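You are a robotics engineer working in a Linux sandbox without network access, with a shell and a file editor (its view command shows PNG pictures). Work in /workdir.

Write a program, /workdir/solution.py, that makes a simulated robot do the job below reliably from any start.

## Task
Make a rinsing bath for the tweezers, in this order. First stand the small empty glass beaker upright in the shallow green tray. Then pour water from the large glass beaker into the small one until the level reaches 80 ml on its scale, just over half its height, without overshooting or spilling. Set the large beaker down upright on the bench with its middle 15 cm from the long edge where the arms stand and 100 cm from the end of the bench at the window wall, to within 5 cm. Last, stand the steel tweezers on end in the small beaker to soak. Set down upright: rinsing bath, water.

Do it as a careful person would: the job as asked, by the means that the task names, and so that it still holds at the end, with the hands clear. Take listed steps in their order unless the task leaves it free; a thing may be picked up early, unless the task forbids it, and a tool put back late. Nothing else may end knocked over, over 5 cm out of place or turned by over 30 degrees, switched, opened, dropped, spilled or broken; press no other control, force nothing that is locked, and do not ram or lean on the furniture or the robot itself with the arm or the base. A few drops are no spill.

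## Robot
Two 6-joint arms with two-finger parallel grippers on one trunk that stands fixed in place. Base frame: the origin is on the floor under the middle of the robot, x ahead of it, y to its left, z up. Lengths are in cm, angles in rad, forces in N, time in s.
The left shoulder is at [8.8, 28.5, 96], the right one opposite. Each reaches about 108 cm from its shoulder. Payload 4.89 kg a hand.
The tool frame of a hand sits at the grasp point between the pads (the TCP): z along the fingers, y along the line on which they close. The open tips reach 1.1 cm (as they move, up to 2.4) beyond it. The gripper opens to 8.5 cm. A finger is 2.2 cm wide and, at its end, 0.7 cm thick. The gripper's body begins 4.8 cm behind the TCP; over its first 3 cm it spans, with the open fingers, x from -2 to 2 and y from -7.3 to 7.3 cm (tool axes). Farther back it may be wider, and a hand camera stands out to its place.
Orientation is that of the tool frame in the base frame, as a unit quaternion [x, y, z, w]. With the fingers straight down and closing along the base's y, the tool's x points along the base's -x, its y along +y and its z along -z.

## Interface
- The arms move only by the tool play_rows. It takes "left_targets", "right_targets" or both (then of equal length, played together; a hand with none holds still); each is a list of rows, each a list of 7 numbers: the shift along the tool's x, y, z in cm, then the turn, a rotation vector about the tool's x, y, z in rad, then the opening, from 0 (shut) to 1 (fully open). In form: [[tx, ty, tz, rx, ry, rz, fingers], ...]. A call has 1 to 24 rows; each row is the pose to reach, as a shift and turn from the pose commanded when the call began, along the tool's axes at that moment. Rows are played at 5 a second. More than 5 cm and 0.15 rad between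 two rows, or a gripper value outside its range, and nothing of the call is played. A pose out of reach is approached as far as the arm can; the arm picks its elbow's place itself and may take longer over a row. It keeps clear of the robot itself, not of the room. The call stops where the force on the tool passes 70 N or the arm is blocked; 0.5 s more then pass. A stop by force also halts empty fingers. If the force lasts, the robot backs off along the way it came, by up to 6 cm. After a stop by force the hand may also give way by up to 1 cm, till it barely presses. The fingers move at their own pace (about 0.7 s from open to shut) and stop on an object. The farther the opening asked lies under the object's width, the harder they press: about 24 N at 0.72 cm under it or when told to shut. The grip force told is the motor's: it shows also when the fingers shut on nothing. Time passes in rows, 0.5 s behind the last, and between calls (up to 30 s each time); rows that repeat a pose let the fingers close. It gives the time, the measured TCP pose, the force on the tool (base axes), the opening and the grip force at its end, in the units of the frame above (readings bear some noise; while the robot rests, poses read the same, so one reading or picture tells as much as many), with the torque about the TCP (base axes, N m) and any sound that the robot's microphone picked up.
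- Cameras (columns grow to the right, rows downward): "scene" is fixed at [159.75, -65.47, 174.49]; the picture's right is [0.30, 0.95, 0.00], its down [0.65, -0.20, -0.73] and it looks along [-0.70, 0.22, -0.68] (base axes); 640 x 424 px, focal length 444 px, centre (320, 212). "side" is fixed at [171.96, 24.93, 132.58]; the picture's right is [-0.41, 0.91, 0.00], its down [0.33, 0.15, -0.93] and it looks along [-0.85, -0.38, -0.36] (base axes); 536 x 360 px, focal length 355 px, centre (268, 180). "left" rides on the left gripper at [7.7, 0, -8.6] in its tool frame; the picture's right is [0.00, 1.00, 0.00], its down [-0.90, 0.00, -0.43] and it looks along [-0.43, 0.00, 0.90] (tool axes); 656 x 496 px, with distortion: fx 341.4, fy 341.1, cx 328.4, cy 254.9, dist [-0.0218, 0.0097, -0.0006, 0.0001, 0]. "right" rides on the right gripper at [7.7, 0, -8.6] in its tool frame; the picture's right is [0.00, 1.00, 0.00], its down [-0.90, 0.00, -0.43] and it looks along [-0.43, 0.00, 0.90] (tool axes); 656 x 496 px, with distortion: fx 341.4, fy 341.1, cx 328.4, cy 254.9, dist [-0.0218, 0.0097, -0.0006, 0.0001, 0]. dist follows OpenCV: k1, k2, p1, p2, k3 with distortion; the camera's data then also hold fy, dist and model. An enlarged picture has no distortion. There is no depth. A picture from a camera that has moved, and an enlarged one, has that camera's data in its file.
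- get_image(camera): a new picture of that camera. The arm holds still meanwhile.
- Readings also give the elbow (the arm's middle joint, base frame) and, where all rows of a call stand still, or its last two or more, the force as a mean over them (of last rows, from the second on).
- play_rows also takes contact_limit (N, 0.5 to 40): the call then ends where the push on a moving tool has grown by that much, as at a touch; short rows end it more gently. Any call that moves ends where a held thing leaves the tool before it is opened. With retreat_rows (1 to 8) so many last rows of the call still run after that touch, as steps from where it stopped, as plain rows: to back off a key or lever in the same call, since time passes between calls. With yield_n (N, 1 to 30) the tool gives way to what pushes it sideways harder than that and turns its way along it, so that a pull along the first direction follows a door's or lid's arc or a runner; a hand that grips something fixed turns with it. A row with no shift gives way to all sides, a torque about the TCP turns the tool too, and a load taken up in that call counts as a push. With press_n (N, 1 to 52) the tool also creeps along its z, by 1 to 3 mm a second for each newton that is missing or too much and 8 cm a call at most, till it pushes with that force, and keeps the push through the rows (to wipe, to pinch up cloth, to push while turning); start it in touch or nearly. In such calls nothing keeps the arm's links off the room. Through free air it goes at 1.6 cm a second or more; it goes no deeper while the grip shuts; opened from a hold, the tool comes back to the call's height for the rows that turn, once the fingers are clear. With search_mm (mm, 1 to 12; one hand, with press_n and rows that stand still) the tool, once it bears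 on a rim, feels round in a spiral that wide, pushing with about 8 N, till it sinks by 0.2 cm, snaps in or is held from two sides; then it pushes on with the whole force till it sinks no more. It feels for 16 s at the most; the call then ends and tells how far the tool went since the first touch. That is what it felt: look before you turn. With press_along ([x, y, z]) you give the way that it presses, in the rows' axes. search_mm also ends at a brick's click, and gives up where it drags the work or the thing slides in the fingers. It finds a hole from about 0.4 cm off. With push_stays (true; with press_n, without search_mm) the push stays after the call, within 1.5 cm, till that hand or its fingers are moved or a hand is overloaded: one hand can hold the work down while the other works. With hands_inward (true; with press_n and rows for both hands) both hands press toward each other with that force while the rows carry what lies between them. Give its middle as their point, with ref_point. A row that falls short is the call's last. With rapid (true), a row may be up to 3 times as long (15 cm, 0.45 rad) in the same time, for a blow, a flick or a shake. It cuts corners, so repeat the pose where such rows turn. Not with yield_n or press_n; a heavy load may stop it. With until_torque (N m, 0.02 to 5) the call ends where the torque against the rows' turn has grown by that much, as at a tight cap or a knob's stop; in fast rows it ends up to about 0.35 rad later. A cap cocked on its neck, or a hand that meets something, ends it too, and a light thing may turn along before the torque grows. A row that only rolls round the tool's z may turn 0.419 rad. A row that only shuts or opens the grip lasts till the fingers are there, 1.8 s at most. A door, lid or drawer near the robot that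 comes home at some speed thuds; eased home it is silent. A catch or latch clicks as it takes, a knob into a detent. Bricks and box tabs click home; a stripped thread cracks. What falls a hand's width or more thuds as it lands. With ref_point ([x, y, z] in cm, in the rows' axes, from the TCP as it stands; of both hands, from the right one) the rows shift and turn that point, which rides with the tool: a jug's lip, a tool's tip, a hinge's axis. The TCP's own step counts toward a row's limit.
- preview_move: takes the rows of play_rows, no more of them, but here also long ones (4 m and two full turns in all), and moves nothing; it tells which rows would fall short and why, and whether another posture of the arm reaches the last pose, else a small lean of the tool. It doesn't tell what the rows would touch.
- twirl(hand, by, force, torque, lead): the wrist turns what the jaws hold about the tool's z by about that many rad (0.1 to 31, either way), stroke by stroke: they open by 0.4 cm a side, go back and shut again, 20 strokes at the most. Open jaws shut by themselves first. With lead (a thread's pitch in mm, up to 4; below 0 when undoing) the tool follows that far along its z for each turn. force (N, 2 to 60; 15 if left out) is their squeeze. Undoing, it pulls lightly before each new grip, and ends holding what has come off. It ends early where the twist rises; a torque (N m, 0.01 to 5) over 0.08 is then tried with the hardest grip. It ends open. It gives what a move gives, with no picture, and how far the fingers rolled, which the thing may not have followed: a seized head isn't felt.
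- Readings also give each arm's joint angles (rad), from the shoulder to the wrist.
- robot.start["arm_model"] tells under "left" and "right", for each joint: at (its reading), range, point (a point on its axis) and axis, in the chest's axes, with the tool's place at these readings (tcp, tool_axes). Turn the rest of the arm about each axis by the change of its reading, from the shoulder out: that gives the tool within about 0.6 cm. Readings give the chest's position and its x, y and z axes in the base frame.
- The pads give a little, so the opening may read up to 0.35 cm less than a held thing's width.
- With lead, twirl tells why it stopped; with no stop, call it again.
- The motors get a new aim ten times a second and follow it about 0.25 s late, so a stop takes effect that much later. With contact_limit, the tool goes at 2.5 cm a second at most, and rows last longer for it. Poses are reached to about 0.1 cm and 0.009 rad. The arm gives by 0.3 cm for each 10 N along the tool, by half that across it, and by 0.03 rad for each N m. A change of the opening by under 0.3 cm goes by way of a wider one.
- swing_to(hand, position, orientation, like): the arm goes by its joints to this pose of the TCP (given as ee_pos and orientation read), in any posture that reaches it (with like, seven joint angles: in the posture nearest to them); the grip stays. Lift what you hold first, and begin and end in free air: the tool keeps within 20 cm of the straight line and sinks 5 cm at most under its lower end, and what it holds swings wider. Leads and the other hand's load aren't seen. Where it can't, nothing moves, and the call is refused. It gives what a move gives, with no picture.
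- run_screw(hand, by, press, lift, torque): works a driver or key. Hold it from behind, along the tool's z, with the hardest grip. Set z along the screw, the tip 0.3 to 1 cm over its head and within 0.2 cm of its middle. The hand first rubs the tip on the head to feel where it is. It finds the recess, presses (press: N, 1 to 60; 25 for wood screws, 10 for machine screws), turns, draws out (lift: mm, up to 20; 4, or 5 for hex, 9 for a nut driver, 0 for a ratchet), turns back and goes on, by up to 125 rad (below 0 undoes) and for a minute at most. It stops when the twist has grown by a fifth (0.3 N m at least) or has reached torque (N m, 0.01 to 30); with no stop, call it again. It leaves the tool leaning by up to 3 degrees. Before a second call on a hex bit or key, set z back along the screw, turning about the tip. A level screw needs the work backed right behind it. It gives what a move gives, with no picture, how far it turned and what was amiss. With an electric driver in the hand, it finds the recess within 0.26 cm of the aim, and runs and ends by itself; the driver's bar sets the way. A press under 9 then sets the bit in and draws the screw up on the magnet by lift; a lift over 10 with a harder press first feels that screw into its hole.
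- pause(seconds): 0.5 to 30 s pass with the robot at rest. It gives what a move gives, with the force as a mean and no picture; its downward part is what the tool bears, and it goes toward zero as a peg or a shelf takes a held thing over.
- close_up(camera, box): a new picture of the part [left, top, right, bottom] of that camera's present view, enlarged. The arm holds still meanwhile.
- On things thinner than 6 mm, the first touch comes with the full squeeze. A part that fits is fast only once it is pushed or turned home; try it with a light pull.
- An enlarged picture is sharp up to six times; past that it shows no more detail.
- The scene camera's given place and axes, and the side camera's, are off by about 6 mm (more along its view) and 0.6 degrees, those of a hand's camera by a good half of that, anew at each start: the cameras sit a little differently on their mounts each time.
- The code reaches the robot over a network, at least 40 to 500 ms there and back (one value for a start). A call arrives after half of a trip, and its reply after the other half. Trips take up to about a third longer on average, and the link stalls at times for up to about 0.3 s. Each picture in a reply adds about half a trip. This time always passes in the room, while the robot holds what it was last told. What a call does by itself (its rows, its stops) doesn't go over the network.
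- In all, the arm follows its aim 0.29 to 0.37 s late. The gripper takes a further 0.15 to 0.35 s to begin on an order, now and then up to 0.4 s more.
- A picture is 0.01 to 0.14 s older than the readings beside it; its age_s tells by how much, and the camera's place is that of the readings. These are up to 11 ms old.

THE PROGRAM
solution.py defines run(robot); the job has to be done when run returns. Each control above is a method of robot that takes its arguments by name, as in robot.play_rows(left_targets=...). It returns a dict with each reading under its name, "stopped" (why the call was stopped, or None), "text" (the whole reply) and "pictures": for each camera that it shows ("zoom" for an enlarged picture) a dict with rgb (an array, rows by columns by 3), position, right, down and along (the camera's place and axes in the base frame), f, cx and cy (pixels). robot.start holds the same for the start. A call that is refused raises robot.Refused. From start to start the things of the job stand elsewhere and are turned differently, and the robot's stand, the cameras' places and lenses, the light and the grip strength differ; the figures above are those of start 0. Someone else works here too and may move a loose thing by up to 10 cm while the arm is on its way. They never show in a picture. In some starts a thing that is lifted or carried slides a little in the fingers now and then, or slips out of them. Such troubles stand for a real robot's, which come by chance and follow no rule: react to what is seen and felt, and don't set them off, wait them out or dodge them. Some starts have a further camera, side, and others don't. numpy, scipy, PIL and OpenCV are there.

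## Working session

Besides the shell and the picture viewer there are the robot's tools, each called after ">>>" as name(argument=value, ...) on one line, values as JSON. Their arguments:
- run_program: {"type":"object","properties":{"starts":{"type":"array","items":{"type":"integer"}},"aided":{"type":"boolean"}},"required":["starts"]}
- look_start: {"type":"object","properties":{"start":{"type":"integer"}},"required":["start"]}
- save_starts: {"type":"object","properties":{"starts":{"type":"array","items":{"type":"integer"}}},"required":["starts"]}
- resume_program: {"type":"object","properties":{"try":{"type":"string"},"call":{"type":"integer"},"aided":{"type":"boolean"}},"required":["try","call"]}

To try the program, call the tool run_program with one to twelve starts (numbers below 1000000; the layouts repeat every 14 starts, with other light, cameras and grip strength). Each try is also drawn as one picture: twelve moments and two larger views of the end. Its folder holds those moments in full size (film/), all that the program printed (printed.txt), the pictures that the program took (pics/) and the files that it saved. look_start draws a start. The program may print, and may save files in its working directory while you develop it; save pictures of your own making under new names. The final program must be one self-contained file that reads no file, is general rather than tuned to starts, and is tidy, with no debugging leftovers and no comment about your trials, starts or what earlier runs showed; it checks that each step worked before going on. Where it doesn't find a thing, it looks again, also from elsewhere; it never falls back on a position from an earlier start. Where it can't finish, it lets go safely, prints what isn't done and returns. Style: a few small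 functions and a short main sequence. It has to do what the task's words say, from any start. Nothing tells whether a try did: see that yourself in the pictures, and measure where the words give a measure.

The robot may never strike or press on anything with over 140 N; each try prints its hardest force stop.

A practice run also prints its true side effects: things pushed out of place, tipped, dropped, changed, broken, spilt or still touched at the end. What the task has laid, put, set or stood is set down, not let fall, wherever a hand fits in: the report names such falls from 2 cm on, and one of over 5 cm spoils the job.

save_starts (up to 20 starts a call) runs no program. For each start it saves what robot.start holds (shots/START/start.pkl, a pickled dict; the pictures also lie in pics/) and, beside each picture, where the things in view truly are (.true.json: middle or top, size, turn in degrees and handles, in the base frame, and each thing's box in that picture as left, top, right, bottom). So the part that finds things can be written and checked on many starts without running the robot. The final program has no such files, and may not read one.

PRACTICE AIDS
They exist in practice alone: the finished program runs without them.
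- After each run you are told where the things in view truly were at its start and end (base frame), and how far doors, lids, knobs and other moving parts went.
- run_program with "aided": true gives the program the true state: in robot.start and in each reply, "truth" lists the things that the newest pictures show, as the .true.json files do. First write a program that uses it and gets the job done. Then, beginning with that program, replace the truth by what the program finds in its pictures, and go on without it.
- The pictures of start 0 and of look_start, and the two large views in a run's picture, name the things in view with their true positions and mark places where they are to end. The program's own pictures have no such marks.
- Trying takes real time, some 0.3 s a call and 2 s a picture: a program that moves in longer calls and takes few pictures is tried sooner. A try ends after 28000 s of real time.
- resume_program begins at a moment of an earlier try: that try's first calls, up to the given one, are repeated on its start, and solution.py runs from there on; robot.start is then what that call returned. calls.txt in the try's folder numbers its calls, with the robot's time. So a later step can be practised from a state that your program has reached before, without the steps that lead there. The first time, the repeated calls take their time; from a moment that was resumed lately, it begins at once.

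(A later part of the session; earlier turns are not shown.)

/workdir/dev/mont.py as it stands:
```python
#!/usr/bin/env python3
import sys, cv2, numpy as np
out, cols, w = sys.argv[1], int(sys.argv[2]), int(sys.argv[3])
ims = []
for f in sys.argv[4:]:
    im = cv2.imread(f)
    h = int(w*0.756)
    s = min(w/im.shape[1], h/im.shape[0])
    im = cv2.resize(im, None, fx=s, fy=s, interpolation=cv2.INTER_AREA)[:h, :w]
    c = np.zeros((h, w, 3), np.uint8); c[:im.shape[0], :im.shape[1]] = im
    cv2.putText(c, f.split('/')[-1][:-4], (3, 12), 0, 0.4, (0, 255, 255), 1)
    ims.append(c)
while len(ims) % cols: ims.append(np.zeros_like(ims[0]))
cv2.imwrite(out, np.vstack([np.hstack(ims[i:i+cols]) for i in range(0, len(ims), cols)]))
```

```bash
cd /workdir; sed -n 1,420p dev/main.py
```

```text
"""Makes a rinsing bath for the tweezers.

The left hand stands the small beaker in the tray, pours from the large one and sets that down.
The right hand watches the level and then stands the tweezers in the bath. All things are found
with the hand cameras; glass is found by laying its known outline over the edges in a picture.

Lengths are in cm. A pose is (x, y, z, yaw, tilt): at a positive tilt the fingers lean from
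straight down toward the heading given by the yaw, with the camera beneath them.
"""
from collections import namedtuple
from contextlib import suppress
from types import SimpleNamespace

import cv2
import numpy as np
from scipy import ndimage, optimize
from scipy.spatial.distance import cdist
from scipy.spatial.transform import Rotation

rad = np.radians

# A beaker is gripped `depth` under its rim, with the hand at the tilt `lean`.
Beaker = namedtuple('Beaker', 'name radius height spout depth lean')
# A thing in the hand: its origin (a beaker's rim, the tweezers' tips) in the tool frame,
# and the hand's tilt at which it stands upright.
Hold = namedtuple('Hold', 'origin lean')

SMALL = Beaker('small beaker', 2.72, 6.95, 0.34, 2.6, 0.0)
LARGE = Beaker('large beaker', 3.42, 9.5, 0.42, 3.2, rad(20))
BENCH = 75.0
TRAY_FLOOR = BENCH + 0.4
TRAY_HALF, TRAY_HEIGHT = np.array([5.42, 4.42]), 2.6
BATH_RIM = TRAY_FLOOR + SMALL.height
BATH_BOTTOM = TRAY_FLOOR + 0.13
ML_PER_CM, ML_PER_DEGREE, LARGE_BORE = 20.8, 5.3, 3.27
LEVEL, SHORTFALL = 80.0, 2.2
GOAL = (15.0, 100.0)
TWEEZERS, PINCH = 11.8, 10.3
CAMERA, PAD_CORNER, WRIST = np.array([(7.7, 0, -8.6), (-1.1, 0, 2.4), (0, 0, -24.2)])
FREE_AIR, TRAVEL = 90.5, 93.5
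ATTEMPTS = 9


class Setback(Exception):
    """A step did not go as it should."""


def expect(condition, trouble):
    if not condition:
        raise Setback(trouble)


# ---------------------------------------------------------------- geometry

def heading(angle):
    return np.stack([np.cos(angle), np.sin(angle)], -1)


def at_height(xy, z):
    return np.stack(np.broadcast_arrays(xy[..., 0], xy[..., 1], z), -1)


def circle(centre, radius, z, count=48):
    around = heading(np.linspace(0, 2 * np.pi, count, endpoint=False))
    return at_height(np.asarray(centre)[..., None, :] + radius * around, z)


def cylinder(centre, radius, bottom, top):
    return circle(centre, radius, np.linspace(bottom, top, 10)[:, None], 24).reshape(-1, 3)


def grid(centre, half, step):
    ticks = [c + np.arange(-h, h + 1e-6, s) for c, h, s in np.broadcast(centre, half, step)]
    return np.stack(np.meshgrid(*ticks, indexing='ij'), -1)


def peak(places, scores):
    best = np.unravel_index(np.argmax(scores), scores.shape)
    return places[best].copy(), float(scores[best])


def search(score, place, *stages):
    """The best place and its score, on ever finer grids given as (half width, step)."""
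    for half, step in stages:
        places = grid(place, half, step)
        place, value = peak(places, np.array([score(row) for row in places]))
    return place, value


def tool_axes(yaw, tilt):
    return Rotation.from_euler('ZY', [yaw, np.pi - tilt]).as_matrix()


def pose_for(point, yaw, tilt, offset):
    """The pose that brings a point of the tool frame, `offset`, to `point`."""
    return np.r_[point - tool_axes(yaw, tilt) @ offset, yaw, tilt]


def view_pose(target, yaw, slant, distance):
    ray = np.r_[np.sin(slant) * heading(yaw), -np.cos(slant)]
    return pose_for(target - distance * ray, yaw, slant - rad(25.5), CAMERA)


def carry_pose(hold, point, yaw, tip=0.0, part=(0, 0, 0)):
    """The pose that brings a part of the held thing to `point`, tipped toward the heading."""
    return pose_for(point, yaw, hold.lean - tip, hold.origin + tool_axes(0, hold.lean).T @ part)


def above(pose, z=TRAVEL):
    return np.r_[pose[:2], z, pose[3:]]


def in_free_air(pose):
    return above(pose) if pose[2] < FREE_AIR else pose


def eased(count, stay=0):
    """Steps from 0 to 1 that start and stop softly, and then stay."""
    return (1 - np.cos(np.pi * np.minimum(np.arange(1, count + stay + 1) / count, 1))) / 2


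def hand_balls(pose, gap):
    """The hand with its camera and wrist as a set of balls (x, y, z, radius)."""
    side = np.array([(0, gap / 2 + 0.3, 0.8, 0.9), (0, gap / 2 + 0.5, -1.3, 1.0),
                     (0, gap / 2 + 1.6, -3.6, 1.7), (0, gap / 4 + 2.7, -7.5, 2.5)])
    middle = [(0, 0, -8, 3.7), (0, 0, -13, 4.3), (0, 0, -18, 4.3), (8.2, 0, -9.6, 3), (*WRIST, 6)]
    balls = np.vstack([side, side * [1, -1, 1, 1], middle])
    return np.c_[pose[:3] + balls[:, :3] @ tool_axes(*pose[3:]).T, balls[:, 3]]


def clearance(balls, others):
    """The room between balls and other balls, or points."""
    return np.min(cdist(balls[:, :3], others[:, :3]) - balls[:, 3:] - others[:, 3:].sum(1))


# ---------------------------------------------------------------- pictures

class View:
    """A hand camera's picture, with the camera's place corrected for its mount."""

    def __init__(self, picture, mount, gap=None):
        axes = np.column_stack([picture['right'], picture['down'], picture['along']])
        self.eye = picture['position'] + axes @ mount[:3]
        self.axes = axes @ Rotation.from_rotvec(mount[3:]).as_matrix()
        self.picture, self.rgb = picture, picture['rgb']
        self.gap, self.off_middle = gap, float(mount[0] / 12.5 + mount[4])
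        self.focal = float(picture['f']), float(picture.get('fy', picture['f']))
        self.centre = float(picture['cx']), float(picture['cy'])
        self.distortion = np.asarray(picture.get('dist', np.zeros(5)), float)
        self.edges = {}

    def pixels(self, points):
        """Columns and rows of the points, and whether they are seen past the empty fingers."""
        local = (points - self.eye).astype('f4') @ self.axes.astype('f4')
        x, y = (local[..., i] / np.maximum(local[..., 2], 0.1) for i in (0, 1))
        r2 = np.minimum(x * x + y * y, 2)
        scale = 1 + r2 * (float(self.distortion[0]) + r2 * float(self.distortion[1]))
        u, v = self.centre[0] + self.focal[0] * x * scale, self.centre[1] + self.focal[1] * y * scale
        seen = (u > 1) & (u < self.rgb.shape[1] - 2) & (v > 1) & (v < self.rgb.shape[0] - 2)
        if self.gap is not None:
            side = abs(x + self.off_middle)
            over, between = y < np.clip(0.8 * side - 0.25, 0.1, 0.38), side < 0.037 * self.gap - 0.025
            seen &= (over | between) & (y < 0.6)
        return u, v, seen

    def rays(self, pixels):
        lens = np.diag([*self.focal, 1.0])
        lens[:2, 2] = self.centre
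        xy = cv2.undistortPoints(pixels[:, None], lens, self.distortion)[:, 0]
        rays = np.c_[xy, np.ones(len(xy))] @ self.axes.T
        return rays / np.linalg.norm(rays, axis=1, keepdims=True)

    def colours(self, points):
        u, v, seen = self.pixels(points)
        planes = [ndimage.map_coordinates(self.rgb[..., i], [v, u], 'f4', 1, 'nearest') for i in range(3)]
        return np.stack(planes, -1), seen

    def brightness(self, points):
        """How many times brighter than the bare bench the points look."""
        rgb, seen = self.colours(points)
        return rgb.max(-1) / np.median(self.rgb[::8, ::8].max(-1)), seen

    def match(self, curves, blur=1.0):
        """For each point of the curves, how well an edge runs along there, from -1 to 1."""
        if blur not in self.edges:
            image = cv2.GaussianBlur(np.sqrt(self.rgb.astype('f4') + 8), (0, 0), 0.8)
            slope = cv2.Sobel(image, -1, 1, 0) + 1j * cv2.Sobel(image, -1, 0, 1)
            turn, power = (ndimage.gaussian_filter(a.sum(2), blur) for a in (slope ** 2, abs(slope) ** 2))
            self.edges[blur] = turn / (power + 4 * np.median(power) + 1e-6)
        u, v, seen = self.pixels(curves)
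        along = np.gradient(u + 1j * v, axis=-1) ** 2
        edges = ndimage.map_coordinates(self.edges[blur], [v, u], order=1)
        return -(edges * along.conj()).real / (abs(along) + 1e-9) * seen


def calibrate(pictures):
    """The camera's shift and turn on its mount that make the rays to the same features meet."""
    sift = cv2.SIFT_create(2500, contrastThreshold=0.015, enable_precise_upscale=True)
    features = [sift.detectAndCompute(cv2.cvtColor(p['rgb'], cv2.COLOR_RGB2GRAY), None) for p in pictures]
    pairs = []
    for i, j in zip(*np.triu_indices(len(pictures), 1)):
        matches = cv2.BFMatcher().knnMatch(features[i][1], features[j][1], k=2)
        spots = np.reshape([(features[i][0][m.queryIdx].pt, features[j][0][m.trainIdx].pt)
                            for m, n in matches if m.distance < 0.75 * n.distance], (-1, 2, 2))
        spots = spots[np.linalg.norm(spots[:, 0] - spots[:, 1], axis=1) > 4]
        if len(spots):
            pairs.append((i, j, spots))

    def misses(mount):
        views = [View(p, mount) for p in pictures]
        errors = [mount[:3] / 0.6, mount[3:] / 0.012]
        for i, j, spots in pairs:
            a, b, base = views[i].rays(spots[:, 0]), views[j].rays(spots[:, 1]), views[j].eye - views[i].eye
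            size = np.hypot(*(np.linalg.norm(np.cross(base, ray), axis=1) for ray in (a, b)))
            errors.append(views[i].focal[0] * np.cross(a, b) @ base / (size + 1e-9))
        return np.concatenate(errors)

    mount = np.zeros(6)
    for scale in (3, 0.4):
        mount = optimize.least_squares(misses, mount, loss='cauchy', f_scale=scale,
                                       x_scale=[1] * 3 + [0.02] * 3).x
    return mount


# ---------------------------------------------------------------- the arms

class Arm:
    def __init__(self, robot, name):
        self.robot, self.name = robot, name
        self.side = 1 if name == 'left' else -1
        self.home = np.array([52, 53.5 * self.side - 8.5, 110, 0, 0])
        self.opening, self.mount = 1.0, np.zeros(6)
        self.other = self.hold = self.source = None
        self.read(robot.start)
        self.first_picture = robot.start['pictures'][name]
        self.first_place = self.position, self.axes

    def read(self, reply):
        self.position = np.array(reply[self.name + '_ee_pos'], float)
        self.axes = Rotation.from_quat(reply[self.name + '_orientation']).as_matrix()
        self.gap = reply[self.name + '_finger_gap']
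        yaw, tilt = np.arctan2(-self.axes[0, 1], self.axes[1, 1]), np.arctan2(*-self.axes[2, [0, 2]])
        self.pose = self.unwound(np.r_[self.position, yaw, tilt])
        return reply

    def bearing(self, pose):
        """The heading of the forearm with the hand at this pose."""
        x, y = pose[:2] + tool_axes(*pose[3:])[:2] @ WRIST - (6, 42 * self.side)
        return np.arctan2(y, x) + self.side * np.arcsin(13.3 / max(np.hypot(x, y), 14))

    def unwound(self, pose):
        """The same pose with its yaw within half a turn of the middle of the wrist's range."""
        middle = self.bearing(pose)
        return np.r_[pose[:3], middle + (pose[3] - middle + np.pi) % (2 * np.pi) - np.pi, pose[4]]

    def balls(self, pose):
        """The hand and the two joints behind its wrist, with the hand at this pose."""
        hand = hand_balls(pose, self.gap)
        outward = np.r_[heading(self.bearing(pose) + self.side * np.pi / 2), 0, 0]
        link = np.r_[self.side * np.cross(outward[:3], tool_axes(*pose[3:])[:, 2]), 0]
        joint = hand[-1] + 10 * link / np.linalg.norm(link)
        return np.vstack([hand, joint, joint + 12.7 * outward])

    def keeps_clear(self, poses):
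        """Whether the hand stays off the other one at all these poses."""
        other = self.other.balls(self.other.pose)
        now, *later = (clearance(self.balls(pose), other) for pose in (self.pose, *poses))
        return min(later) > min(now - 0.5, 2.0)

    def targets(self, poses):
        rows, turn = [], np.zeros(3)
        for pose in poses:
            short = Rotation.from_matrix(self.axes.T @ tool_axes(*pose[3:])).as_rotvec()
            long = short * (1 - 2 * np.pi / max(np.linalg.norm(short), 0.1))
            turn = min(short, long, key=lambda way: np.linalg.norm(way - turn))
            rows.append([*self.axes.T @ (pose[:3] - self.position), *turn, self.opening])
        return {self.name + '_targets': np.array(rows).tolist()}

    def reaches(self, poses):
        """Whether the hand can go through these poses, with a little to spare round the last."""
        stops = [self.pose] + [self.unwound(pose) for pose in poses]
        coarse, fine = (np.vstack([np.linspace(a, b, count + 1)[1:] for a, b in zip(stops, stops[1:])])
                        for count in (22 // len(poses), 15))
        spare = np.r_[1.5 * heading(self.bearing(stops[-1])), 0, 0, 0] + (0, 0, 0, rad(3), 0)
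        if not self.keeps_clear(fine):
            note('   blocked by the other hand')  #D
            return False
        try:
            reply = self.robot.preview_move(**self.targets([*coarse, stops[-1] + spare, stops[-1] - spare]))
        except self.robot.Refused:
            note('   preview refused')  #D
            return False
        return 'every row is in reach' in reply['text']

    def routes(self, pose):
        """Stops in the free air on the way to the pose: straight, or bowed away from the robot."""
        start, end = in_free_air(self.pose), in_free_air(self.unwound(pose))
        return [[start, end], [start, (start + end) / 2 + (14, 0, 4, 0, 0), end]]

    def play(self, poses, **options):
        """Plays the poses; tells whether a touch, where one was felt for, ended them early."""
        expect(self.keeps_clear(poses), f'the {self.other.name} hand is in the way')
        note('   near', self.name, _near) if (_near := min(clearance(self.balls(p), self.other.balls(self.other.pose)) for p in poses)) < 5 else 0  #D
        for first in range(0, len(poses), 24):
            reply = self.read(self.robot.play_rows(**self.targets(poses[first:first + 24]), **options))
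            if self.hold and self.gap < 8.5 * self.opening + 0.12:
                self.hold = None
                raise Setback(f'the load has slipped out of the {self.name} hand')
            if reply['stopped']:
                expect('contact_limit' in options, f"the {self.name} arm stopped: {reply['stopped']}")
                return True
            miss = (self.pose - self.unwound(poses[first:first + 24][-1])) * (1, 1, 1, 0, 20)
            expect(np.linalg.norm(miss) < 1.5, f'the {self.name} hand fell short of its aim')
        return False

    def go(self, pose, pace=1.0):
        """Moves straight to the pose, easing in and out."""
        way = self.unwound(pose) - self.pose
        count = int(3 + max(np.linalg.norm(way[:3]) / 5, np.linalg.norm(way[3:]) / 0.16) / pace)
        self.play(self.pose + eased(count, 2)[:, None] * way, rapid=True)

    def travel(self, pose, pace=1.0):
        """Goes to the pose by way of the free air over the things on the bench."""
        routes = self.routes(pose)
        for stop in *next((route for route in routes if self.reaches(route)), routes[0]), self.unwound(pose):
            if np.linalg.norm((stop - self.pose) * (1, 1, 1, 20, 20)) > 0.4:
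                self.go(stop, pace if min(stop[2], self.pose[2]) > FREE_AIR - 0.3 else 0.45)

    def feel_to(self, pose, step=0.5, force=4.0):
        """Moves slowly toward the pose; tells whether it touched something on the way."""
        way = self.unwound(pose) - self.pose
        count = int(np.linalg.norm(way[:3]) / step) + 2
        return self.play(self.pose + np.linspace(0, 1, count)[1:, None] * way, contact_limit=force)

    def grip(self, gap):
        self.opening = min(gap / 8.5, 1.0)
        self.play([self.pose] * 2)

    def lower(self, pose):
        """Lowers the held thing till it stands, at about that pose."""
        self.travel(above(pose), 0.5)
        return self.feel_to(above(pose, pose[2] + 1.2)) or self.feel_to(above(pose, pose[2] - 1.5), 0.2)

    def release(self):
        self.hold = None
        self.grip(self.gap + 1.8)

    def park(self):
        self.travel(self.home)
        if self.opening < 1:
            self.grip(8.5)

    def back_off(self):
        """Puts what the hand holds back where it came from, and gets out of the way."""
        if self.hold:
            place = carry_pose(self.hold, *self.source)
            with suppress(Setback):
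                self.lower(place)
            arrived = np.linalg.norm(self.position - place[:3]) < 4
            expect(arrived or not self.hold, 'the load cannot be put back')
        if self.pose[2] < FREE_AIR:
            self.release()
        self.park()

    def look(self, points=None, past_fingers=True):
        """A new view; given points, an enlarged one that takes them in."""
        gap = self.gap if past_fingers else None
        if points is None:
            return View(self.robot.get_image(camera=self.name)['pictures'][self.name], self.mount, gap)
        position, axes = self.first_place
        whole = View(self.first_picture, self.mount)
        u, v, _ = whole.pixels((points - self.position) @ self.axes @ axes.T + position)
        size = np.array(whole.rgb.shape[1::-1])
        half = np.minimum(size, size * max(np.ptp(u) / size[0], np.ptp(v) / size[1], 0.25)) / 2
        middle = np.clip([(u.min() + u.max()) / 2, (v.min() + v.max()) / 2], half, size - half)
        box = [int(c) for c in (*(middle - half), *(middle + half))]
        return View(self.robot.close_up(camera=self.name, box=box)['pictures']['zoom'], self.mount, gap)

    def choose(self, options, clutter=None, gap=8.5):
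        """The index of the first option (a list of poses) in reach among those with most room."""
        hands = [np.vstack([hand_balls(pose, gap) for pose in poses]) for poses in options]
        room = [1.5 if clutter is None else min(1.5, clearance(balls, clutter)) for balls in hands]
        note('room', np.round(room, 1))  #D
        for i in np.argsort(-np.round(room, 1), kind='stable'):
            if room[i] > -1 and any(self.reaches(route + options[i]) for route in self.routes(options[i][0])):
                note('chose', i)  #D
                return i
        raise Setback(f'the {self.name} hand finds no free way to its work')

    def go_to_view(self, target, yaws, slant, distance):
        """Points the camera at the target from the first of these sides that is in reach."""
        poses = [view_pose(target, yaw, slant, distance) for yaw in yaws]
        self.travel(poses[self.choose([[pose] for pose in poses])])


# ---------------------------------------------------------------- finding things

class Bench:
    """The bench's front corner at the window wall, and the directions of its edges."""

    def __init__(self, views):
        self.corner, self.inward, self.along = max(
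            (self.front_edge(views, angle) for angle in rad(np.arange(-6, 6.1, 0.5))), key=lambda e: e[0])[1:]
        ticks = np.arange(-110, 0, 0.25)[::-1]
        strip = at_height(self.place(np.arange(1, 6, 0.5), ticks[:, None]), BENCH)
        light = np.min([np.where(seen, rgb.mean(-1), np.inf).min(1)
                        for rgb, seen in (view.colours(strip) for view in views)], 0)
        seen = np.isfinite(light)
        expect(seen.sum() > 120, "the bench's edge is not in sight")
        dark = light < 1.8 * np.median(light[seen][:100])
        last = np.argmax(np.cumsum(seen * (2 * dark - 1)))
        expect(seen[last:last + 12].all(), "the bench's end is not in sight")
        self.corner = self.place(0, ticks[last] - 0.5)

    @staticmethod
    def front_edge(views, angle):
        """The strongest step from the light floor to the dark top at this angle."""
        inward, along, ticks = heading(angle), heading(angle - np.pi / 2), np.arange(22, 80, 0.25)
        points = at_height(ticks[:, None, None] * inward + np.arange(-70, 70.0)[:, None] * along, BENCH)
        light = np.hstack([np.where(seen, np.log(rgb.mean(-1) + 5), np.nan)
```

```bash
cd /workdir; sed -n 420,720p dev/main.py
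```

```text
        light = np.hstack([np.where(seen, np.log(rgb.mean(-1) + 5), np.nan)
                           for rgb, seen in (view.colours(points) for view in views)])
        steps = np.nansum(np.clip(light[:-4] - light[4:], -0.4, 0.4), 1)
        offset, strength = peak(ticks[2:-2], ndimage.uniform_filter1d(steps, 3))
        return strength, offset * inward, inward, along

    def place(self, from_edge, from_end):
        outer = np.multiply.outer
        return self.corner + outer(from_edge, self.inward) + outer(from_end, self.along)


def beaker_match(view, kind, xy, floor, blur):
    rim, foot = circle(xy, kind.radius, floor + kind.height), circle(xy, kind.radius - 0.08, floor)
    return 0.75 * view.match(rim, blur).mean(-1) + 0.25 * view.match(foot, blur).mean(-1)


def find_beaker(scan, kind, apart_from=None):
    """The place where the views best show a beaker's rim and foot round see-through glass."""
    def score(xy):
        total = count = 0
        for view in scan.views:
            light, seen = view.brightness(circle(xy, kind.radius, BENCH + kind.height, 16))
            total += beaker_match(view, kind, xy, BENCH, 1.0) - 0.4 * (seen * (light > 2.2)).mean(-1)
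            count += seen.mean(-1)
        free = 1 if apart_from is None else np.linalg.norm(xy - apart_from, axis=-1) > 6
        return free * total / np.maximum(count, 1.3)

    xy, value = search(score, scan.centre, (scan.half, 0.3), (0.3, 0.1))
    _g = grid(scan.centre, scan.half, 0.3)  #D
    note('find', kind.name, xy, value, 'next', score(_g)[np.linalg.norm(_g - xy, axis=-1) > 6].max())  #D
    expect(value > 0.28, f'the {kind.name} is not in sight')
    return xy


def measure_beaker(view, kind, xy, floor):
    """The exact place of a beaker that a close view should show at about xy."""
    found, value = search(lambda p: beaker_match(view, kind, p, floor, 3.0), xy, (1.0, 0.05))
    note('measure', kind.name, found, found - xy, value)  #D
    expect(value > 0.45, f'the {kind.name} is not where it was seen')
    return found


def find_spout(view, kind, xy):
    angles, span = rad(np.arange(0, 360, 2.0)), rad(np.linspace(-20, 20, 21))
    bulge = kind.spout * np.exp(-abs(span / rad(13)) ** 1.5)
    out, back = (view.match(at_height(xy + (kind.radius + r[:, None]) * heading(angles[:, None] + span),
                                      BENCH + kind.height), 2.0).mean(-1)
                 for r in (bulge, 1.12 * kind.spout - bulge))
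    angle, value = peak(angles, out - back)
    note('spout', np.degrees(angle), value, (out - back)[np.cos(angles - angle) < 0.87].max())  #D
    return angle, value


def find_tray(views, centre, half):
    """The middle of the tray: of all green things, the one that best shows its rim."""
    xy = grid(centre, half, 0.5)
    shown = [view.colours(at_height(xy, BENCH + 1)) for view in views]
    green = sum(seen * np.clip((rgb[..., 1] - rgb[..., ::2].max(-1)) / (rgb[..., 1] + 15), 0, 0.45)
                for rgb, seen in shown) / np.maximum(sum(seen for _, seen in shown), 1)
    green = ndimage.gaussian_filter(green, 6, mode='constant')
    spots = xy[(green > 0.08) & (green == ndimage.maximum_filter(green, 21))]
    expect(len(spots), 'nothing green is in sight')
    side = 1 + 1j * np.linspace(-0.8, 0.8, 10)
    sides = np.array([side * 1j ** k for k in range(4)])
    sides = sides.real * TRAY_HALF[0] + 1j * sides.imag * TRAY_HALF[1]

    def score(places):
        x, y, angle = (places[..., i, None, None] for i in range(3))
        rim = x + 1j * y + sides * np.exp(1j * angle)
        rim = at_height(np.stack([rim.real, rim.imag], -1), BENCH + TRAY_HEIGHT)
        count = sum(view.pixels(rim)[2].mean((-1, -2)) for view in views)
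        return sum(view.match(rim).mean((-1, -2)) for view in views) / np.maximum(count, 1)

    stages = ([3, 3, 1.6], [0.25, 0.25, 0.08]), ([0.3, 0.3, 0.08], [0.06, 0.06, 0.016])
    place, value = max((search(score, [*spot, 0], *stages) for spot in spots), key=lambda fit: fit[1])
    note('tray', place, value, np.linalg.norm(spots - place[:2], axis=1).min())  #D
    expect(value > 0.72, 'the tray is not in sight')
    return place[:2]


def tweezers_width(z, edgewise):
    """Half their width at z from the tips: seen on a leg's face, or edgewise with both legs."""
    return np.interp(z, [0, 3, 6, 10], [0.47, 0.41, 0.3, 0.05] if edgewise else [0.04, 0.26, 0.38, 0.38])


def tweezers_filters(angle, edgewise, step):
    """For each third of the lying tweezers, a filter for bright steel with bare bench round it."""
    xy = grid([0, 0], 7.6, step)
    along, across = xy @ heading(angle), abs(xy @ heading(angle + np.pi / 2))
    off, past = across - tweezers_width(along + TWEEZERS / 2, edgewise), abs(along) - TWEEZERS / 2
    off = off if edgewise else np.maximum(off + 0.12, 0)
    steel = np.exp(-(off / 0.16) ** 2) * (past < 0)
    around = (past < 1.3) & (off < 1.1) & ((off > (0.4 if edgewise else 0.22)) | (past > 0.2))
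    beyond = around & (off < 0.3) & (past > 0.2)
    parts = [(steel * third, around * third) for third in (along < -2, abs(along) < 2, along > 2)]
    return [on / on.sum() - 0.8 * by / by.sum() - 0.2 * beyond / beyond.sum() for on, by in parts]


def find_ridges(views, xy, step):
    """A map of the bench that shows narrow bright things, from 0 to 1."""
    ridges = count = 0
    for view in views:
        rgb, seen = view.colours(at_height(xy, BENCH + 0.6))
        light = rgb.min(-1)
        ground = ndimage.grey_opening(light, int(1.3 / step))
        contrast = np.maximum(0.72 * (ndimage.maximum_filter(light, int(0.8 / step)) - ground), ground + 10)
        ridges += seen * np.clip((light - ground) / contrast, 0, 1)
        count += seen
    return ndimage.grey_dilation((ridges / np.maximum(count, 1)).astype('f4'), round(0.15 / step))


def find_tweezers(views, centre, half, step, angles, ways=(True, False)):
    """The middle of the lying tweezers, the heading from tips to joint, and whether they lie edgewise."""
    xy = grid(centre, half, step)
    ridges = find_ridges(views, xy, step)

    def fit(angle, edgewise):
        thirds = np.dstack([cv2.filter2D(ridges, -1, kernel.astype('f4'), borderType=cv2.BORDER_CONSTANT)
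                            for kernel in tweezers_filters(angle, edgewise, step)])
        best, mean = peak(np.dstack([xy, thirds]), thirds.mean(-1))
        return (mean + best[2:].min()) / 2, best[:2], angle, edgewise

    fits = [fit(angle, edgewise) for angle in angles for edgewise in ways]
    value, middle, angle, edgewise = max(fits, key=lambda found: found[0])
    note('tweezers', middle, np.degrees(angle), value, edgewise)  #D
    expect(value > 0.44, 'the tweezers are not in sight')
    return middle, angle, edgewise


def find_clutter(scan, bench):
    """Points in the room over the bench that none of the views shows to be empty."""
    xy = grid(scan.centre, scan.half + 6, 1.0)
    points = at_height(xy[..., None, :], BENCH + np.arange(1.5, 10))
    light, seen = (np.array(a) for a in zip(*(view.brightness(points) for view in scan.views)))
    on_bench = (xy - bench.corner) @ bench.inward > 2
    filled = (~seen | (light > 1.6)).all(0) & seen.any(0) & on_bench[..., None]
    return points[ndimage.binary_opening(np.cumprod(filled, -1), np.ones((2, 2, 1)))]


def apart(points, xy, distance):
    return points[np.linalg.norm(points[:, :2] - xy, axis=1) > distance]


def beaker_outline(kind):
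    """Rim, foot and sides of a held beaker as its own hand's camera sees them."""
    t = np.linspace(-1, 1, 24)
    rim = [at_height(kind.radius * heading(t * np.pi / 2 + turn), 0) for turn in (0, np.pi)]
    foot = at_height(kind.radius * heading(np.pi + 1.1 * t), -kind.height)
    sides = [at_height(1.02 * kind.radius * heading(angle), -kind.height * (0.65 + 0.3 * t))
             for angle in rad([-110, 110])]
    return np.array([*rim, foot, *sides])


def tweezers_outline(start, end, edgewise):
    """The two long edges of the upright tweezers, between these distances from their tips."""
    z = np.linspace(start, end, 40)
    half = tweezers_width(z, edgewise) + 0.06 * edgewise
    return np.array([np.c_[side * half, 0 * z, z] for side in (-1, 1)])


def moved(points, shifts):
    """The points tipped about the y axis and shifted, once for each (x, y, z, tip)."""
    x, y, z, tip = (shifts[(..., i) + (None,) * (points.ndim - 1)] for i in range(4))
    ahead, up = points[..., 0], points[..., 2]
    return np.stack([x + np.cos(tip) * ahead + np.sin(tip) * up, y + points[..., 1],
                     z - np.sin(tip) * ahead + np.cos(tip) * up], -1)


def fit_hold(arm, hold, view, outline, play):
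    """How a thing sits in the fingers, where it may have turned and slid by up to `play`."""
    upright = tool_axes(0, hold.lean)
    origin = upright @ hold.origin

    def score(shifts):
        curves = arm.position + moved(origin + outline, shifts) @ (upright @ arm.axes.T)
        return view.match(curves, 2.0).mean((-1, -2))

    unmoved = search(score, np.zeros(4), ([0.3, 0.3, 0.3, 0.02], [0.1, 0.1, 0.1, 0.02]))[1]
    shift, value = search(lambda shifts: score(shifts) - abs(shifts) @ (0, 0, 0.02, 0.4),
                          [0, 0, -play / 3, 0], ([1.2, 0.15, play * 2 / 3, 0.3], [0.15, 0.15, 0.15, 0.02]),
                          ([0.15, 0.15, 0.15, 0.02], [0.05, 0.05, 0.05, 0.005]))
    note('hold', arm.name, shift[:3], np.degrees(shift[3]), value, 'unmoved', unmoved, 'SLID' * (value > unmoved + 0.06), 'gap', arm.gap)  #D
    if value < unmoved + 0.06:
        return hold, unmoved
    return Hold(moved(origin, shift) @ upright, hold.lean + shift[3]), value


def surface_edges(view, xy, radius, heights):
    """How well the near and the far edge of a water surface show at each of these heights."""
    rings = circle(xy, radius, heights[:, None], 72)
    facing = (rings[0, :, :2] - xy) @ (view.eye[:2] - xy) / radius / np.linalg.norm(view.eye[:2] - xy)
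    match = view.match(rings, 2.0)
    return match[:, facing > 0.35].mean(1), match[:, facing < -0.35].mean(1)


def find_level(view, xy, least):
    """The ml in the bath, by the surface's near edge; the far one, which shows lower, backs it up."""
    levels = np.arange(5, 120, 0.5)
    near, far = surface_edges(view, xy, SMALL.radius, BATH_BOTTOM + levels / ML_PER_CM)
    return peak(levels, (levels > least) * (near + ndimage.maximum_filter1d(far, 21, origin=10)) / 2)


def water_kept(tip):
    """The ml that stay in the large beaker when it is tipped that far."""
    x = np.linspace(-LARGE_BORE, LARGE_BORE, 201)
    depth = np.maximum(LARGE.height - 0.15 - np.multiply.outer(np.tan(tip), LARGE_BORE - x), 0)
    return (2 * np.sqrt(np.maximum(LARGE_BORE ** 2 - x * x, 0)) * depth).sum(-1) * (x[1] - x[0])


def tip_to_keep(water):
    tips = rad(np.arange(85, 20, -0.5))
    return np.interp(water, water_kept(tips), tips)


# ---------------------------------------------------------------- parts of the steps

def scan_bench(arm, bench, attempt):
    """Looks over the arm's part of the bench from two sides; at later attempts from other places."""
    shift, turn = [(0, 0), (0, 0), (0, 35), (-14, -20), (0, 20), (14, -35)][attempt % 6]
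    centre = bench.place(16, 92 - 26 * arm.side + shift)
    scan = SimpleNamespace(views=[], centre=centre, half=np.array([21.0, 30.0]))
    for yaw in arm.side * rad([15, -65]) + rad(turn):
        arm.go_to_view(at_height(centre, BENCH), yaw + rad([0, 25, -25, 50, -50]), rad(15), 42)
        scan.views.append(arm.look())
    return scan


def look_down_at(arm, kind, xy, floor):
    """A close view into a beaker, and the beaker's exact place."""
    rim = floor + kind.height
    arm.go_to_view(at_height(xy, rim), [arm.pose[3], *rad([-30, 60, -110, 110])], rad(8), 21)
    view = arm.look(cylinder(xy, kind.radius + 2, floor, rim))
    return view, measure_beaker(view, kind, xy, floor)


def find_bath(arm, xy):
    """Finds the tray anew, near where it was, and the small beaker in its middle."""
    arm.go_to_view(at_height(xy, BENCH), rad([-30, 0, -60]), rad(15), 42)
    return look_down_at(arm, SMALL, find_tray([arm.look()], xy, 16), TRAY_FLOOR)[1]


def clutter_with_bath(scan, job):
    """The clutter in a scan, with the tray and its beaker, whose glass a scan would miss."""
    return np.vstack([apart(find_clutter(scan, job.bench), job.bath, 8),
                      cylinder(job.bath, SMALL.radius, BENCH, BATH_RIM),
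                      cylinder(job.bath, 6.5, BENCH, BENCH + TRAY_HEIGHT)])


def large_beaker_points(xy):
    return cylinder(xy, LARGE.radius, BENCH, BENCH + LARGE.height)


def plan_grasp(arm, kind, xy, clutter):
    """Looks at a beaker; gives its place, and a hold and a pose that grip it across its spout."""
    view, xy = look_down_at(arm, kind, xy, BENCH)
    spout, distinct = find_spout(view, kind, xy)
    expect(kind is SMALL or distinct > 0.35, "the large beaker's spout is not clear to see")
    hold = Hold(tool_axes(0, kind.lean).T @ (0, 0, kind.depth), kind.lean)
    turns = [0, 6, -6, 12, -12] if kind is LARGE else [0, 180, 25, -25, 155, -155, 50, -50, 130, -130]
    grasps = [carry_pose(hold, at_height(xy, BENCH + kind.height), yaw) for yaw in spout + rad(turns)]
    return xy, hold, grasps[arm.choose([[pose] for pose in grasps], apart(clutter, xy, kind.radius + 2))]


def take_beaker(arm, kind, xy, clutter):
    """Grips a beaker and lifts it; gives the view from just before the grip."""
    xy, hold, grasp = plan_grasp(arm, kind, xy, clutter)
    rim = BENCH + kind.height
    arm.opening = 1.0
    arm.travel(above(grasp))
    expect(not arm.feel_to(above(grasp, rim + 2.8)), f'the hand met something over the {kind.name}')
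    view = arm.look(cylinder(xy, kind.radius + 1, BENCH, rim))
    grasp[:2] = (xy + measure_beaker(view, kind, xy, BENCH)) / 2
    expect(not arm.feel_to(grasp), f'the hand met something beside the {kind.name}')
    arm.go(grasp)
    view = arm.look(past_fingers=False)
    seen, value = fit_hold(arm, hold, view, beaker_outline(kind), 0.9)
    expect(value > 0.55 and np.linalg.norm(seen.origin - hold.origin) < 0.8,
           f'the {kind.name} is not between the fingers')
    arm.grip(2 * kind.radius - 1.0)
    expect(abs(arm.gap - 2.05 * kind.radius) < 0.5, f'the fingers missed the {kind.name}')
    arm.hold, arm.source = hold, (at_height(grasp, rim), grasp[3])
    arm.go(above(grasp), 0.3)
    check_grip(arm, kind)
    return view


def follow_slide(arm, kind):
    hold, value = fit_hold(arm, arm.hold, arm.look(past_fingers=False), beaker_outline(kind), 4.5)
    expect(value > 0.5, f'the {kind.name} is not seen in the hand')
    arm.hold = hold


def check_grip(arm, kind):
    """Follows a slide of the beaker in the fingers, and makes sure that the grip is still good."""
    follow_slide(arm, kind)
    ahead, _, depth = tool_axes(0, arm.hold.lean) @ arm.hold.origin
    expect(depth > kind.depth - 1.3 and abs(ahead) < 0.9 and abs(arm.hold.lean - kind.lean) < rad(10),
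           f'the {kind.name} has slid in the fingers')


def carry_over(arm, kind, xy, floor, clutter):
```

```bash
cd /workdir; sed -n 720,1016p dev/main.py; cat dev/harness.py; cat dev/lib.py
```

```text
def carry_over(arm, kind, xy, floor, clutter):
    """Carries the beaker over a place, turned so that the hand has room to set it down there."""
    yaws = arm.pose[3] + rad([0, -30, 30, -60, 60, -90, 90, -120, -150])
    poses = [carry_pose(arm.hold, at_height(xy, floor + kind.height), yaw) for yaw in yaws]
    arm.travel(above(poses[arm.choose([[pose] for pose in poses], clutter)]), 0.5)


def stand_beaker(arm, kind, xy, floor):
    """Lowers the beaker, and lets go once it is felt and seen to stand on that floor."""
    rim, yaw = at_height(xy, floor + kind.height), arm.pose[3]
    follow_slide(arm, kind)
    touched = arm.lower(carry_pose(arm.hold, rim, yaw))
    follow_slide(arm, kind)
    short = arm.pose[2] - carry_pose(arm.hold, rim, yaw)[2]
    note('set down', touched, short)  #D
    expect(touched and short < 0.75, f'the {kind.name} does not stand squarely')
    arm.release()


def pour_pose(hold, bath, yaw, tip):
    """As the beaker tips, its lip comes down near the bath's middle; its wall stays off the rim."""
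    steep = max(tip, rad(48))
    z = BATH_RIM + (0.4 + 2.5 * np.cos(steep)) / np.sin(steep) + np.interp(tip, [0, rad(48)], [11, 0])
    return carry_pose(hold, at_height(bath - 0.35 * heading(yaw), z), yaw, tip, (3.9, 0, 0))


def tip_beaker(arm, bath, yaw, tip, rows, stay=0):
    start = arm.hold.lean - arm.pose[4]
    arm.play([pour_pose(arm.hold, bath, yaw, t) for t in start + eased(rows, stay) * (tip - start)])


def measure_water(view, xy):
    """The ml in the large beaker."""
    heights = np.arange(1.5, 7.5, 0.02)
    height, value = peak(heights, np.mean(surface_edges(view, xy, LARGE_BORE, BENCH + heights), 0))
    note('water', height, value)  #D
    expect(value > 0.45, "the large beaker's water is not clear to see")
    return np.pi * LARGE_BORE ** 2 * (height - 0.1)


def look_at_bath(arm, bath):
    """A close view of the bath from the side, and where its rim shows in it."""
    view = arm.look(cylinder(bath, SMALL.radius + 2, TRAY_FLOOR - 0.5, BATH_RIM + 2))
    xy, value = search(lambda p: view.match(circle(p, SMALL.radius, BATH_RIM, 60), 3.0).mean(-1),
                       bath, (0.9, 0.05))
    note('bath', xy - bath, value)  #D
    expect(value > 0.3, 'the small beaker is not where it was stood')
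    return view, xy


def read_level(arm, bath, least):
    """The level in ml, once the water is so calm that two readings in a row agree."""
    last = np.inf
    for _ in range(6):
        level, value = find_level(*look_at_bath(arm, bath), least)
        note('level', level, value)  #D
        if abs(level - last) < 1.6 and value > 0.35:
            return (level + last) / 2
        last = level
        arm.robot.pause(seconds=1.0)
    raise Setback('the level is not clear to see')


def fill_bath(left, right, bath, yaw, water, level):
    """Pours briskly, so that nothing runs down the glass, and reads the level after each portion."""
    tip_beaker(left, bath, yaw, tip_to_keep(water) - rad(7), 22)
    aim = LEVEL - 14 if level < LEVEL - 25 else LEVEL - 8
    tip, lean = tip_to_keep(water - (aim - level)), LARGE.lean
    for _ in range(8):
        check_grip(left, LARGE)
        look_at_bath(right, bath)
        # Where the beaker has slid toward upright, the next reading tells how much to make up for.
        tip, lean = tip - max(lean - left.hold.lean, 0), left.hold.lean
        tip_beaker(left, bath, yaw, tip, *((18, 10) if aim - level > 30 else (8, 16)))
        tip = lean - left.pose[4]
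        tip_beaker(left, bath, yaw, tip - rad(10), 5, 10)
        level = read_level(right, bath, level - 4)
        note('portion', np.degrees(tip), aim, level, water)  #D
        if level > LEVEL - SHORTFALL:
            return level
        aim = LEVEL - 1.3 if level > LEVEL - 26 else LEVEL - 12
        tip += rad(max(aim - level, 1.5) / ML_PER_DEGREE)
    raise Setback('the level does not rise')


def pinch_place(middle, angle, yaw):
    """Where and how the lying tweezers are held, in the terms of carry_pose."""
    point = at_height(middle + (PINCH - TWEEZERS / 2) * heading(angle), BENCH + 0.4)
    return point, yaw, np.pi / 2, (0, 0, PINCH)


def plan_pinch(arm, middle, angle, clutter):
    """A hold near the tweezers' joint, as of a pencil, with a corner of the pads, and its yaw."""
    grips = [(Hold(PAD_CORNER + tool_axes(0, lean).T @ (-0.2, 0, -PINCH), lean), angle + turn)
             for turn in rad([0, 9, -9, 16, -16]) for lean in rad([60, 68, 75, 82])]
    poses = [[carry_pose(hold, *pinch_place(middle, angle, yaw))] for hold, yaw in grips]
    return grips[arm.choose(poses, apart(clutter, middle + 3 * heading(angle), 3.5), 2.1)]


def take_tweezers(arm, scan, clutter):
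    """Picks the tweezers up; gives their outline as it shows from beside the hand."""
    angles = rad(np.arange(0, 360, 4.0))
    middle, angle, edgewise = find_tweezers(scan.views, scan.centre, scan.half + 4, 0.15, angles)
    hold, yaw = plan_pinch(arm, middle, angle, clutter)
    arm.opening = 0.25
    arm.travel(above(carry_pose(hold, *pinch_place(middle, angle, yaw)), FREE_AIR + 0.5))
    for height in (3.5, 1.0):
        view, angles = arm.look(circle(middle, 8, BENCH)), angle + rad(np.r_[-6:7, 174:187])
        middle, angle, _ = find_tweezers([view], middle, 9, 0.05, angles, [edgewise])
        expect(np.cos(angle - yaw) > 0, 'the tweezers lie the other way round')
        pose = carry_pose(hold, *pinch_place(middle, angle, yaw))
        expect(not arm.feel_to(above(pose, pose[2] + height)), 'the hand met something over the tweezers')
    arm.feel_to(above(pose, pose[2] - 0.8), 0.12, 3.0)
    note('touch', arm.pose[2] - pose[2], 'turn', np.degrees(yaw - angle))  #D
    expect(arm.pose[2] < pose[2] + 0.35, 'a finger came down on something')
    arm.go(above(pose, arm.pose[2] + 0.08))
    arm.grip(0.0)
    note('pinch', arm.gap)  #D
    expect(arm.gap > 0.15, 'the fingers missed the tweezers')
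    arm.hold, arm.source = hold, pinch_place(middle, angle, yaw)
    arm.go(above(pose), 0.4)
    return tweezers_outline(0.3, TWEEZERS - 3, not edgewise)


def dip_pose(hold, bath, yaw, part):
    """The tips go from over the bath's middle (0) to its bottom (1) as the tweezers lean over."""
    way = [0, 0, -1.5, -1.5], [BATH_RIM + 2.5, BATH_RIM, BATH_BOTTOM, BATH_BOTTOM - 1.5], [14, 14, 24, 24]
    ahead, z, tip = (np.interp(part, [0, 0.3, 1, 1.2], values) for values in way)
    return carry_pose(hold, at_height(bath + ahead * heading(yaw), z), yaw, rad(tip))


def dip_tweezers(left, right, bath, yaw, outline):
    """With the left hand watching, lowers the tweezers till they touch the bottom, and lets go."""
    start, region = dip_pose(right.hold, bath, yaw, 0), cylinder(bath, 5, TRAY_FLOOR, BATH_RIM + 13)
    right.go(start, 0.5)
    hold, value = fit_hold(right, right.hold, left.look(region), outline, 1.35)
    expect(value > 0.2, 'the tweezers are not seen in the hand')
    right.hold = hold
    right.go(dip_pose(hold, bath, yaw, 0))
    way_down = [dip_pose(hold, bath, yaw, part) for part in np.r_[0:0.8:0.05, 0.8:1.2:0.017]]
    right.play(way_down, contact_limit=2.0)
    note('dip', right.pose[2] - dip_pose(hold, bath, yaw, 1)[2])  #D
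    if right.pose[2] > dip_pose(hold, bath, yaw, 1)[2] + 2.1:
        right.go(start, 0.3)
        raise Setback("the tweezers did not reach the bath's bottom")
    right.release()
    right.go(start, 0.3)
    expect(tweezers_in_bath(left.look(region), bath, yaw), 'the tweezers are not seen in the bath')


def tweezers_in_bath(view, bath, yaw):
    """Whether the view shows the tweezers leaning on the bath's rim, about toward the heading."""
    leans = grid([-2, 0, 0, rad(34)], [0.6, 0.9, 0, rad(10)], [0.1, 0.3, 1, 0.02])
    outlines = np.array([moved(tweezers_outline(7.5, TWEEZERS, way), leans) for way in (True, False)])
    turns = Rotation.from_rotvec(np.outer(yaw + rad(np.arange(-45, 46, 9)), (0, 0, 1))).as_matrix()
    foot = at_height(bath, BATH_BOTTOM)
    values = [view.match(foot + outlines @ turn.T, 2.0).mean((-1, -2)).max() for turn in turns]
    note('in bath', np.round(values, 2))  #D
    return max(values) > 0.4


# ---------------------------------------------------------------- the steps

def survey(left, right, job, attempt):
    """Finds the bench, and from the same pictures how the hand cameras sit on their mounts."""
    views = {left: [], right: []}
    for arm in views:
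        arm.go_to_view(np.array([47, 38 * arm.side, BENCH]), rad([0, 20, -20]), rad(5 + 3 * attempt), 55)
        views[arm].append(arm.look())
    edge = Bench.front_edge(views[left] + views[right], 0)[1][0]
    left.go_to_view(np.array([edge + 14, 50, BENCH]), rad([0, -20, 20]), rad(20), 55)
    views[left].append(left.look())
    bench = Bench(views[left] + views[right])
    views[right] += scan_bench(right, bench, attempt).views
    right.park()
    views[left] += scan_bench(left, bench, attempt).views
    for arm in views:
        arm.mount = calibrate([arm.first_picture] + [view.picture for view in views[arm]])
        note('mount', arm.mount)  #D
    job.bench = Bench([View(view.picture, arm.mount, arm.gap) for arm in views for view in views[arm]])
    note('bench', job.bench.corner, job.bench.inward)  #D


def stand_small_beaker(left, right, job, attempt):
    scan = scan_bench(left, job.bench, attempt)
    large = find_beaker(scan, LARGE)
    small, tray = find_beaker(scan, SMALL, large), find_tray(scan.views, scan.centre, scan.half)
    clutter = np.vstack([find_clutter(scan, job.bench), large_beaker_points(large)])
    take_beaker(left, SMALL, small, clutter)
    carry_over(left, SMALL, tray, TRAY_FLOOR, apart(clutter, tray, 8))
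    tray = find_tray([left.look()], tray, 16)
    stand_beaker(left, SMALL, tray, TRAY_FLOOR)
    job.bath = find_bath(left, tray)


def pour_water(left, right, job, attempt):
    job.bath = bath = find_bath(left, job.bath) if attempt else job.bath
    scan = scan_bench(left, job.bench, attempt)
    job.clutter = clutter_with_bath(scan, job)
    view = take_beaker(left, LARGE, find_beaker(scan, LARGE, bath), job.clutter)
    water = measure_water(view, left.source[0][:2])
    job.water = job.water or water
    aside = at_height(bath + (4, 20), TRAVEL + LARGE.depth)
    left.travel(carry_pose(left.hold, aside, rad(90)), 0.5)
    sides = np.roll(rad([15, 0, -15, 30, -30]), -(attempt // 2))
    right.go_to_view(at_height(bath, BATH_RIM - 2.5), sides, rad(63), 26)
    yaws, tips = rad([90, 75, 105, 60]), rad([0, 48, 80])
    yaw = yaws[left.choose([[pour_pose(left.hold, bath, yaw, tip) for tip in tips] for yaw in yaws])]
    level = read_level(right, bath, 10) if job.water - water > 20 else max(job.water - water, 0)
    left.travel(pour_pose(left.hold, bath, yaw, 0), 0.5)
    try:
        look_at_bath(right, bath)
        check_grip(left, LARGE)
        if level < LEVEL - SHORTFALL:
            level = fill_bath(left, right, bath, yaw, water, level)
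    finally:
        if left.hold:
            tip_beaker(left, bath, yaw, 0, 20)
            left.travel(carry_pose(left.hold, aside, yaw), 0.5)
    read_level(right, bath, 50)  #D
    print(f'The level stands at {level:.0f} ml.')


def set_large_beaker_down(left, right, job, attempt):
    right.park()
    if not left.hold:
        scan = scan_bench(left, job.bench, attempt)
        take_beaker(left, LARGE, find_beaker(scan, LARGE, job.bath), job.clutter)
    goal = job.bench.place(*GOAL) + (attempt > 1) * 3 * heading(attempt * np.pi / 2)
    from_bath = np.linalg.norm(goal - job.bath)
    goal += (goal - job.bath) / from_bath * np.clip(11.5 - from_bath, 0, 4)
    carry_over(left, LARGE, goal, BENCH, job.clutter)
    stand_beaker(left, LARGE, goal, BENCH)
    left.go(above(left.pose), 0.4)
    view = left.look(cylinder(goal, 5, BENCH, BENCH + LARGE.height))
    job.large = measure_beaker(view, LARGE, goal, BENCH)


def soak_tweezers(left, right, job, attempt):
    if attempt:
        job.bath = find_bath(left, job.bath)
    left.park()
    bath, scan = job.bath, scan_bench(right, job.bench, attempt)
    clutter = np.vstack([clutter_with_bath(scan, job), large_beaker_points(job.large)])
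    outline = take_tweezers(right, scan, clutter)
    yaws = np.roll(rad([45, 30, 60, 15, 0, -15, 75, 90, -30, 110, 130]), -attempt)
    yaw = yaws[right.choose([[dip_pose(right.hold, bath, yaw, part) for part in (0, 1)] for yaw in yaws],
                            apart(clutter, bath, 3), 2.0)]
    start = dip_pose(right.hold, bath, yaw, 0)
    right.go(above(right.pose, start[2] + 3), 0.5)
    right.go(above(start, start[2] + 3), 0.6)
    left.go_to_view(at_height(bath, BATH_RIM + 3), yaw + rad([-90, -110, -70, -130, 90, 110]), rad(63), 30)
    look_at_bath(left, bath)
    dip_tweezers(left, right, bath, yaw, outline)


STEPS = [('find the bench', survey),
         ('stand the small beaker in the tray', stand_small_beaker),
         ('pour water up to 80 ml', pour_water),
         ('set the large beaker down in its place', set_large_beaker_down),
         ('stand the tweezers in the bath', soak_tweezers)]


def withdraw(robot, arms):
    """Empties and parks both hands; one that finds the other in its way gets a second turn."""
    for arm in 2 * arms:
        try:
            arm.back_off()
        except (Setback, robot.Refused) as trouble:
            print(f'Backing off: {trouble}.')


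def carry_out(robot, arms, job, words, step):
    """Tries a step, backing off after each setback; tells whether it got done."""
    for attempt in range(ATTEMPTS):
        try:
            step(*arms, job, attempt)
            return True
        except (Setback, robot.Refused) as trouble:
            print(f'Trying to {words}: {trouble}.')
            note('SETBACK', trouble)  #D
        withdraw(robot, arms)
        if any(arm.hold for arm in arms):
            break
    return False


def run(robot):
    left, right = arms = Arm(robot, 'left'), Arm(robot, 'right')
    left.other, right.other = right, left
    job = SimpleNamespace(water=None)
    for number, (words, step) in enumerate(STEPS):
        if not carry_out(robot, arms, job, words, step):
            print('Not done:', '; '.join(words for words, _ in STEPS[number:]) + '.')
            return
    withdraw(robot, arms)
    print('The rinsing bath is made.')


import pickle as _pickle, traceback as _tb
_LOG = open('debug.txt', 'w', buffering=1)
_S = dict(n=0, t=0.0, last={}, pics=[], arms=[])
def note(*a):
    with np.printoptions(precision=2, suppress=True, linewidth=200):
        print('%3d %6.1f' % (_S['n'], _S['t']), *[round(float(x), 2) if isinstance(x, (float, np.floating)) else x for x in a], file=_LOG)
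class _Proxy:
    def __init__(s, robot):
        s._r = robot; s.start = robot.start; s.Refused = robot.Refused; s._truth(robot.start)
    def _truth(s, r):
        for t in r.get('truth', []) or []:
            k = t['name']
            if k in ('small rinsing beaker', 'water beaker', 'steel tweezers', 'good cell tray', 'bench back strip'):
                if k == 'good cell tray' and 'top' not in t: continue
                v = np.r_[t.get('centre', t.get('top')), t.get('yaw', 0)]
                if k not in _S['last'] or np.abs((v - _S['last'][k])*[1, 1, 1, 0.1]).max() > 0.15:
                    _S['last'][k] = v; note('   T', k[:5], v, *[(a.name[0], round(float(a.position[2]), 1)) for a in _S['arms'] if a.hold])
    def __getattr__(s, name):
        f = getattr(s._r, name)
        def call(**kw):
            r = f(**kw)
            _S['n'] += 1; _S['t'] = r.get('time', _S['t'])
            if r.get('stopped'): note('   stopped', r['stopped'][:90])
            if name == 'preview_move' and 'every row is in reach' not in r['text']: note('   preview', r['text'][:160].replace('\n', ' '))
            for line in r.get('text', '').split('\n'):
                if name == 'play_rows' and any(w in line.lower() for w in ('sound', 'heard', 'short', 'thud', 'slid', 'slip')): note('   text', line[:200])
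            s._truth(r)
            if r.get('pictures') and name in ('get_image', 'close_up'):
                pic = next(iter(r['pictures'].values()))
                _S['pics'].append(dict(n=_S['n'], t=_S['t'], camera=kw['camera'], zoom=name == 'close_up', pic=pic, truth=r.get('truth'),
                    arms={a.name: dict(position=a.position, axes=a.axes, pose=a.pose, gap=a.gap, hold=a.hold and tuple(a.hold), mount=a.mount) for a in _S['arms']}))
            return r
        return call
_init = Arm.__init__
def _init2(self, *a):
    _init(self, *a); _S['arms'].append(self)
Arm.__init__ = _init2
_run = run
def run(robot):
    try:
        _run(_Proxy(robot))
    except Exception:
        note(_tb.format_exc()); print(_tb.format_exc()[-600:])
    note('END')
    _pickle.dump(_S['pics'], open('pics.pkl', 'wb'))
s=open('/workdir/dev/main.py').read()
def rep(a,b,n=1):
    global s
    assert s.count(a)==n,(s.count(a),a)
    s=s.replace(a,b)
def between(a,b,new):
    global s
    i=s.index(a); j=s.index(b,i)
    s=s[:i]+new+s[j:]
def save(): open('/workdir/dev/main.py','w').write(s)
```

```bash
cd /workdir; ls; ls shots/0 shots/0/pics; ls runs | tail -30; python3 dev/mont.py v/a.png 3 640 $(for s in 0 1 2 3 4 5; do ls shots/$s/pics/*scene.png; done)
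```

```text
dev
pics
runs
shots
solution.py
start0
v
shots/0:
pics
start.pkl

shots/0/pics:
000_left.json
000_left.png
000_left.true.json
000_right.json
000_right.png
000_right.true.json
000_scene.json
000_scene.png
000_scene.true.json
000_side.json
000_side.png
000_side.true.json
016_start120
016_start121
016_start124
016_start125
017_start125
018_start125
019_start125
020_start126
020_start127
020_start128
020_start129
020_start130
020_start131
020_start132
020_start133
021_start130
022_start134
022_start135
022_start136
022_start137
022_start138
022_start139
022_start140
022_start141
022_start142
022_start143
023_start136
024_start136
025_start136
026_start136
```

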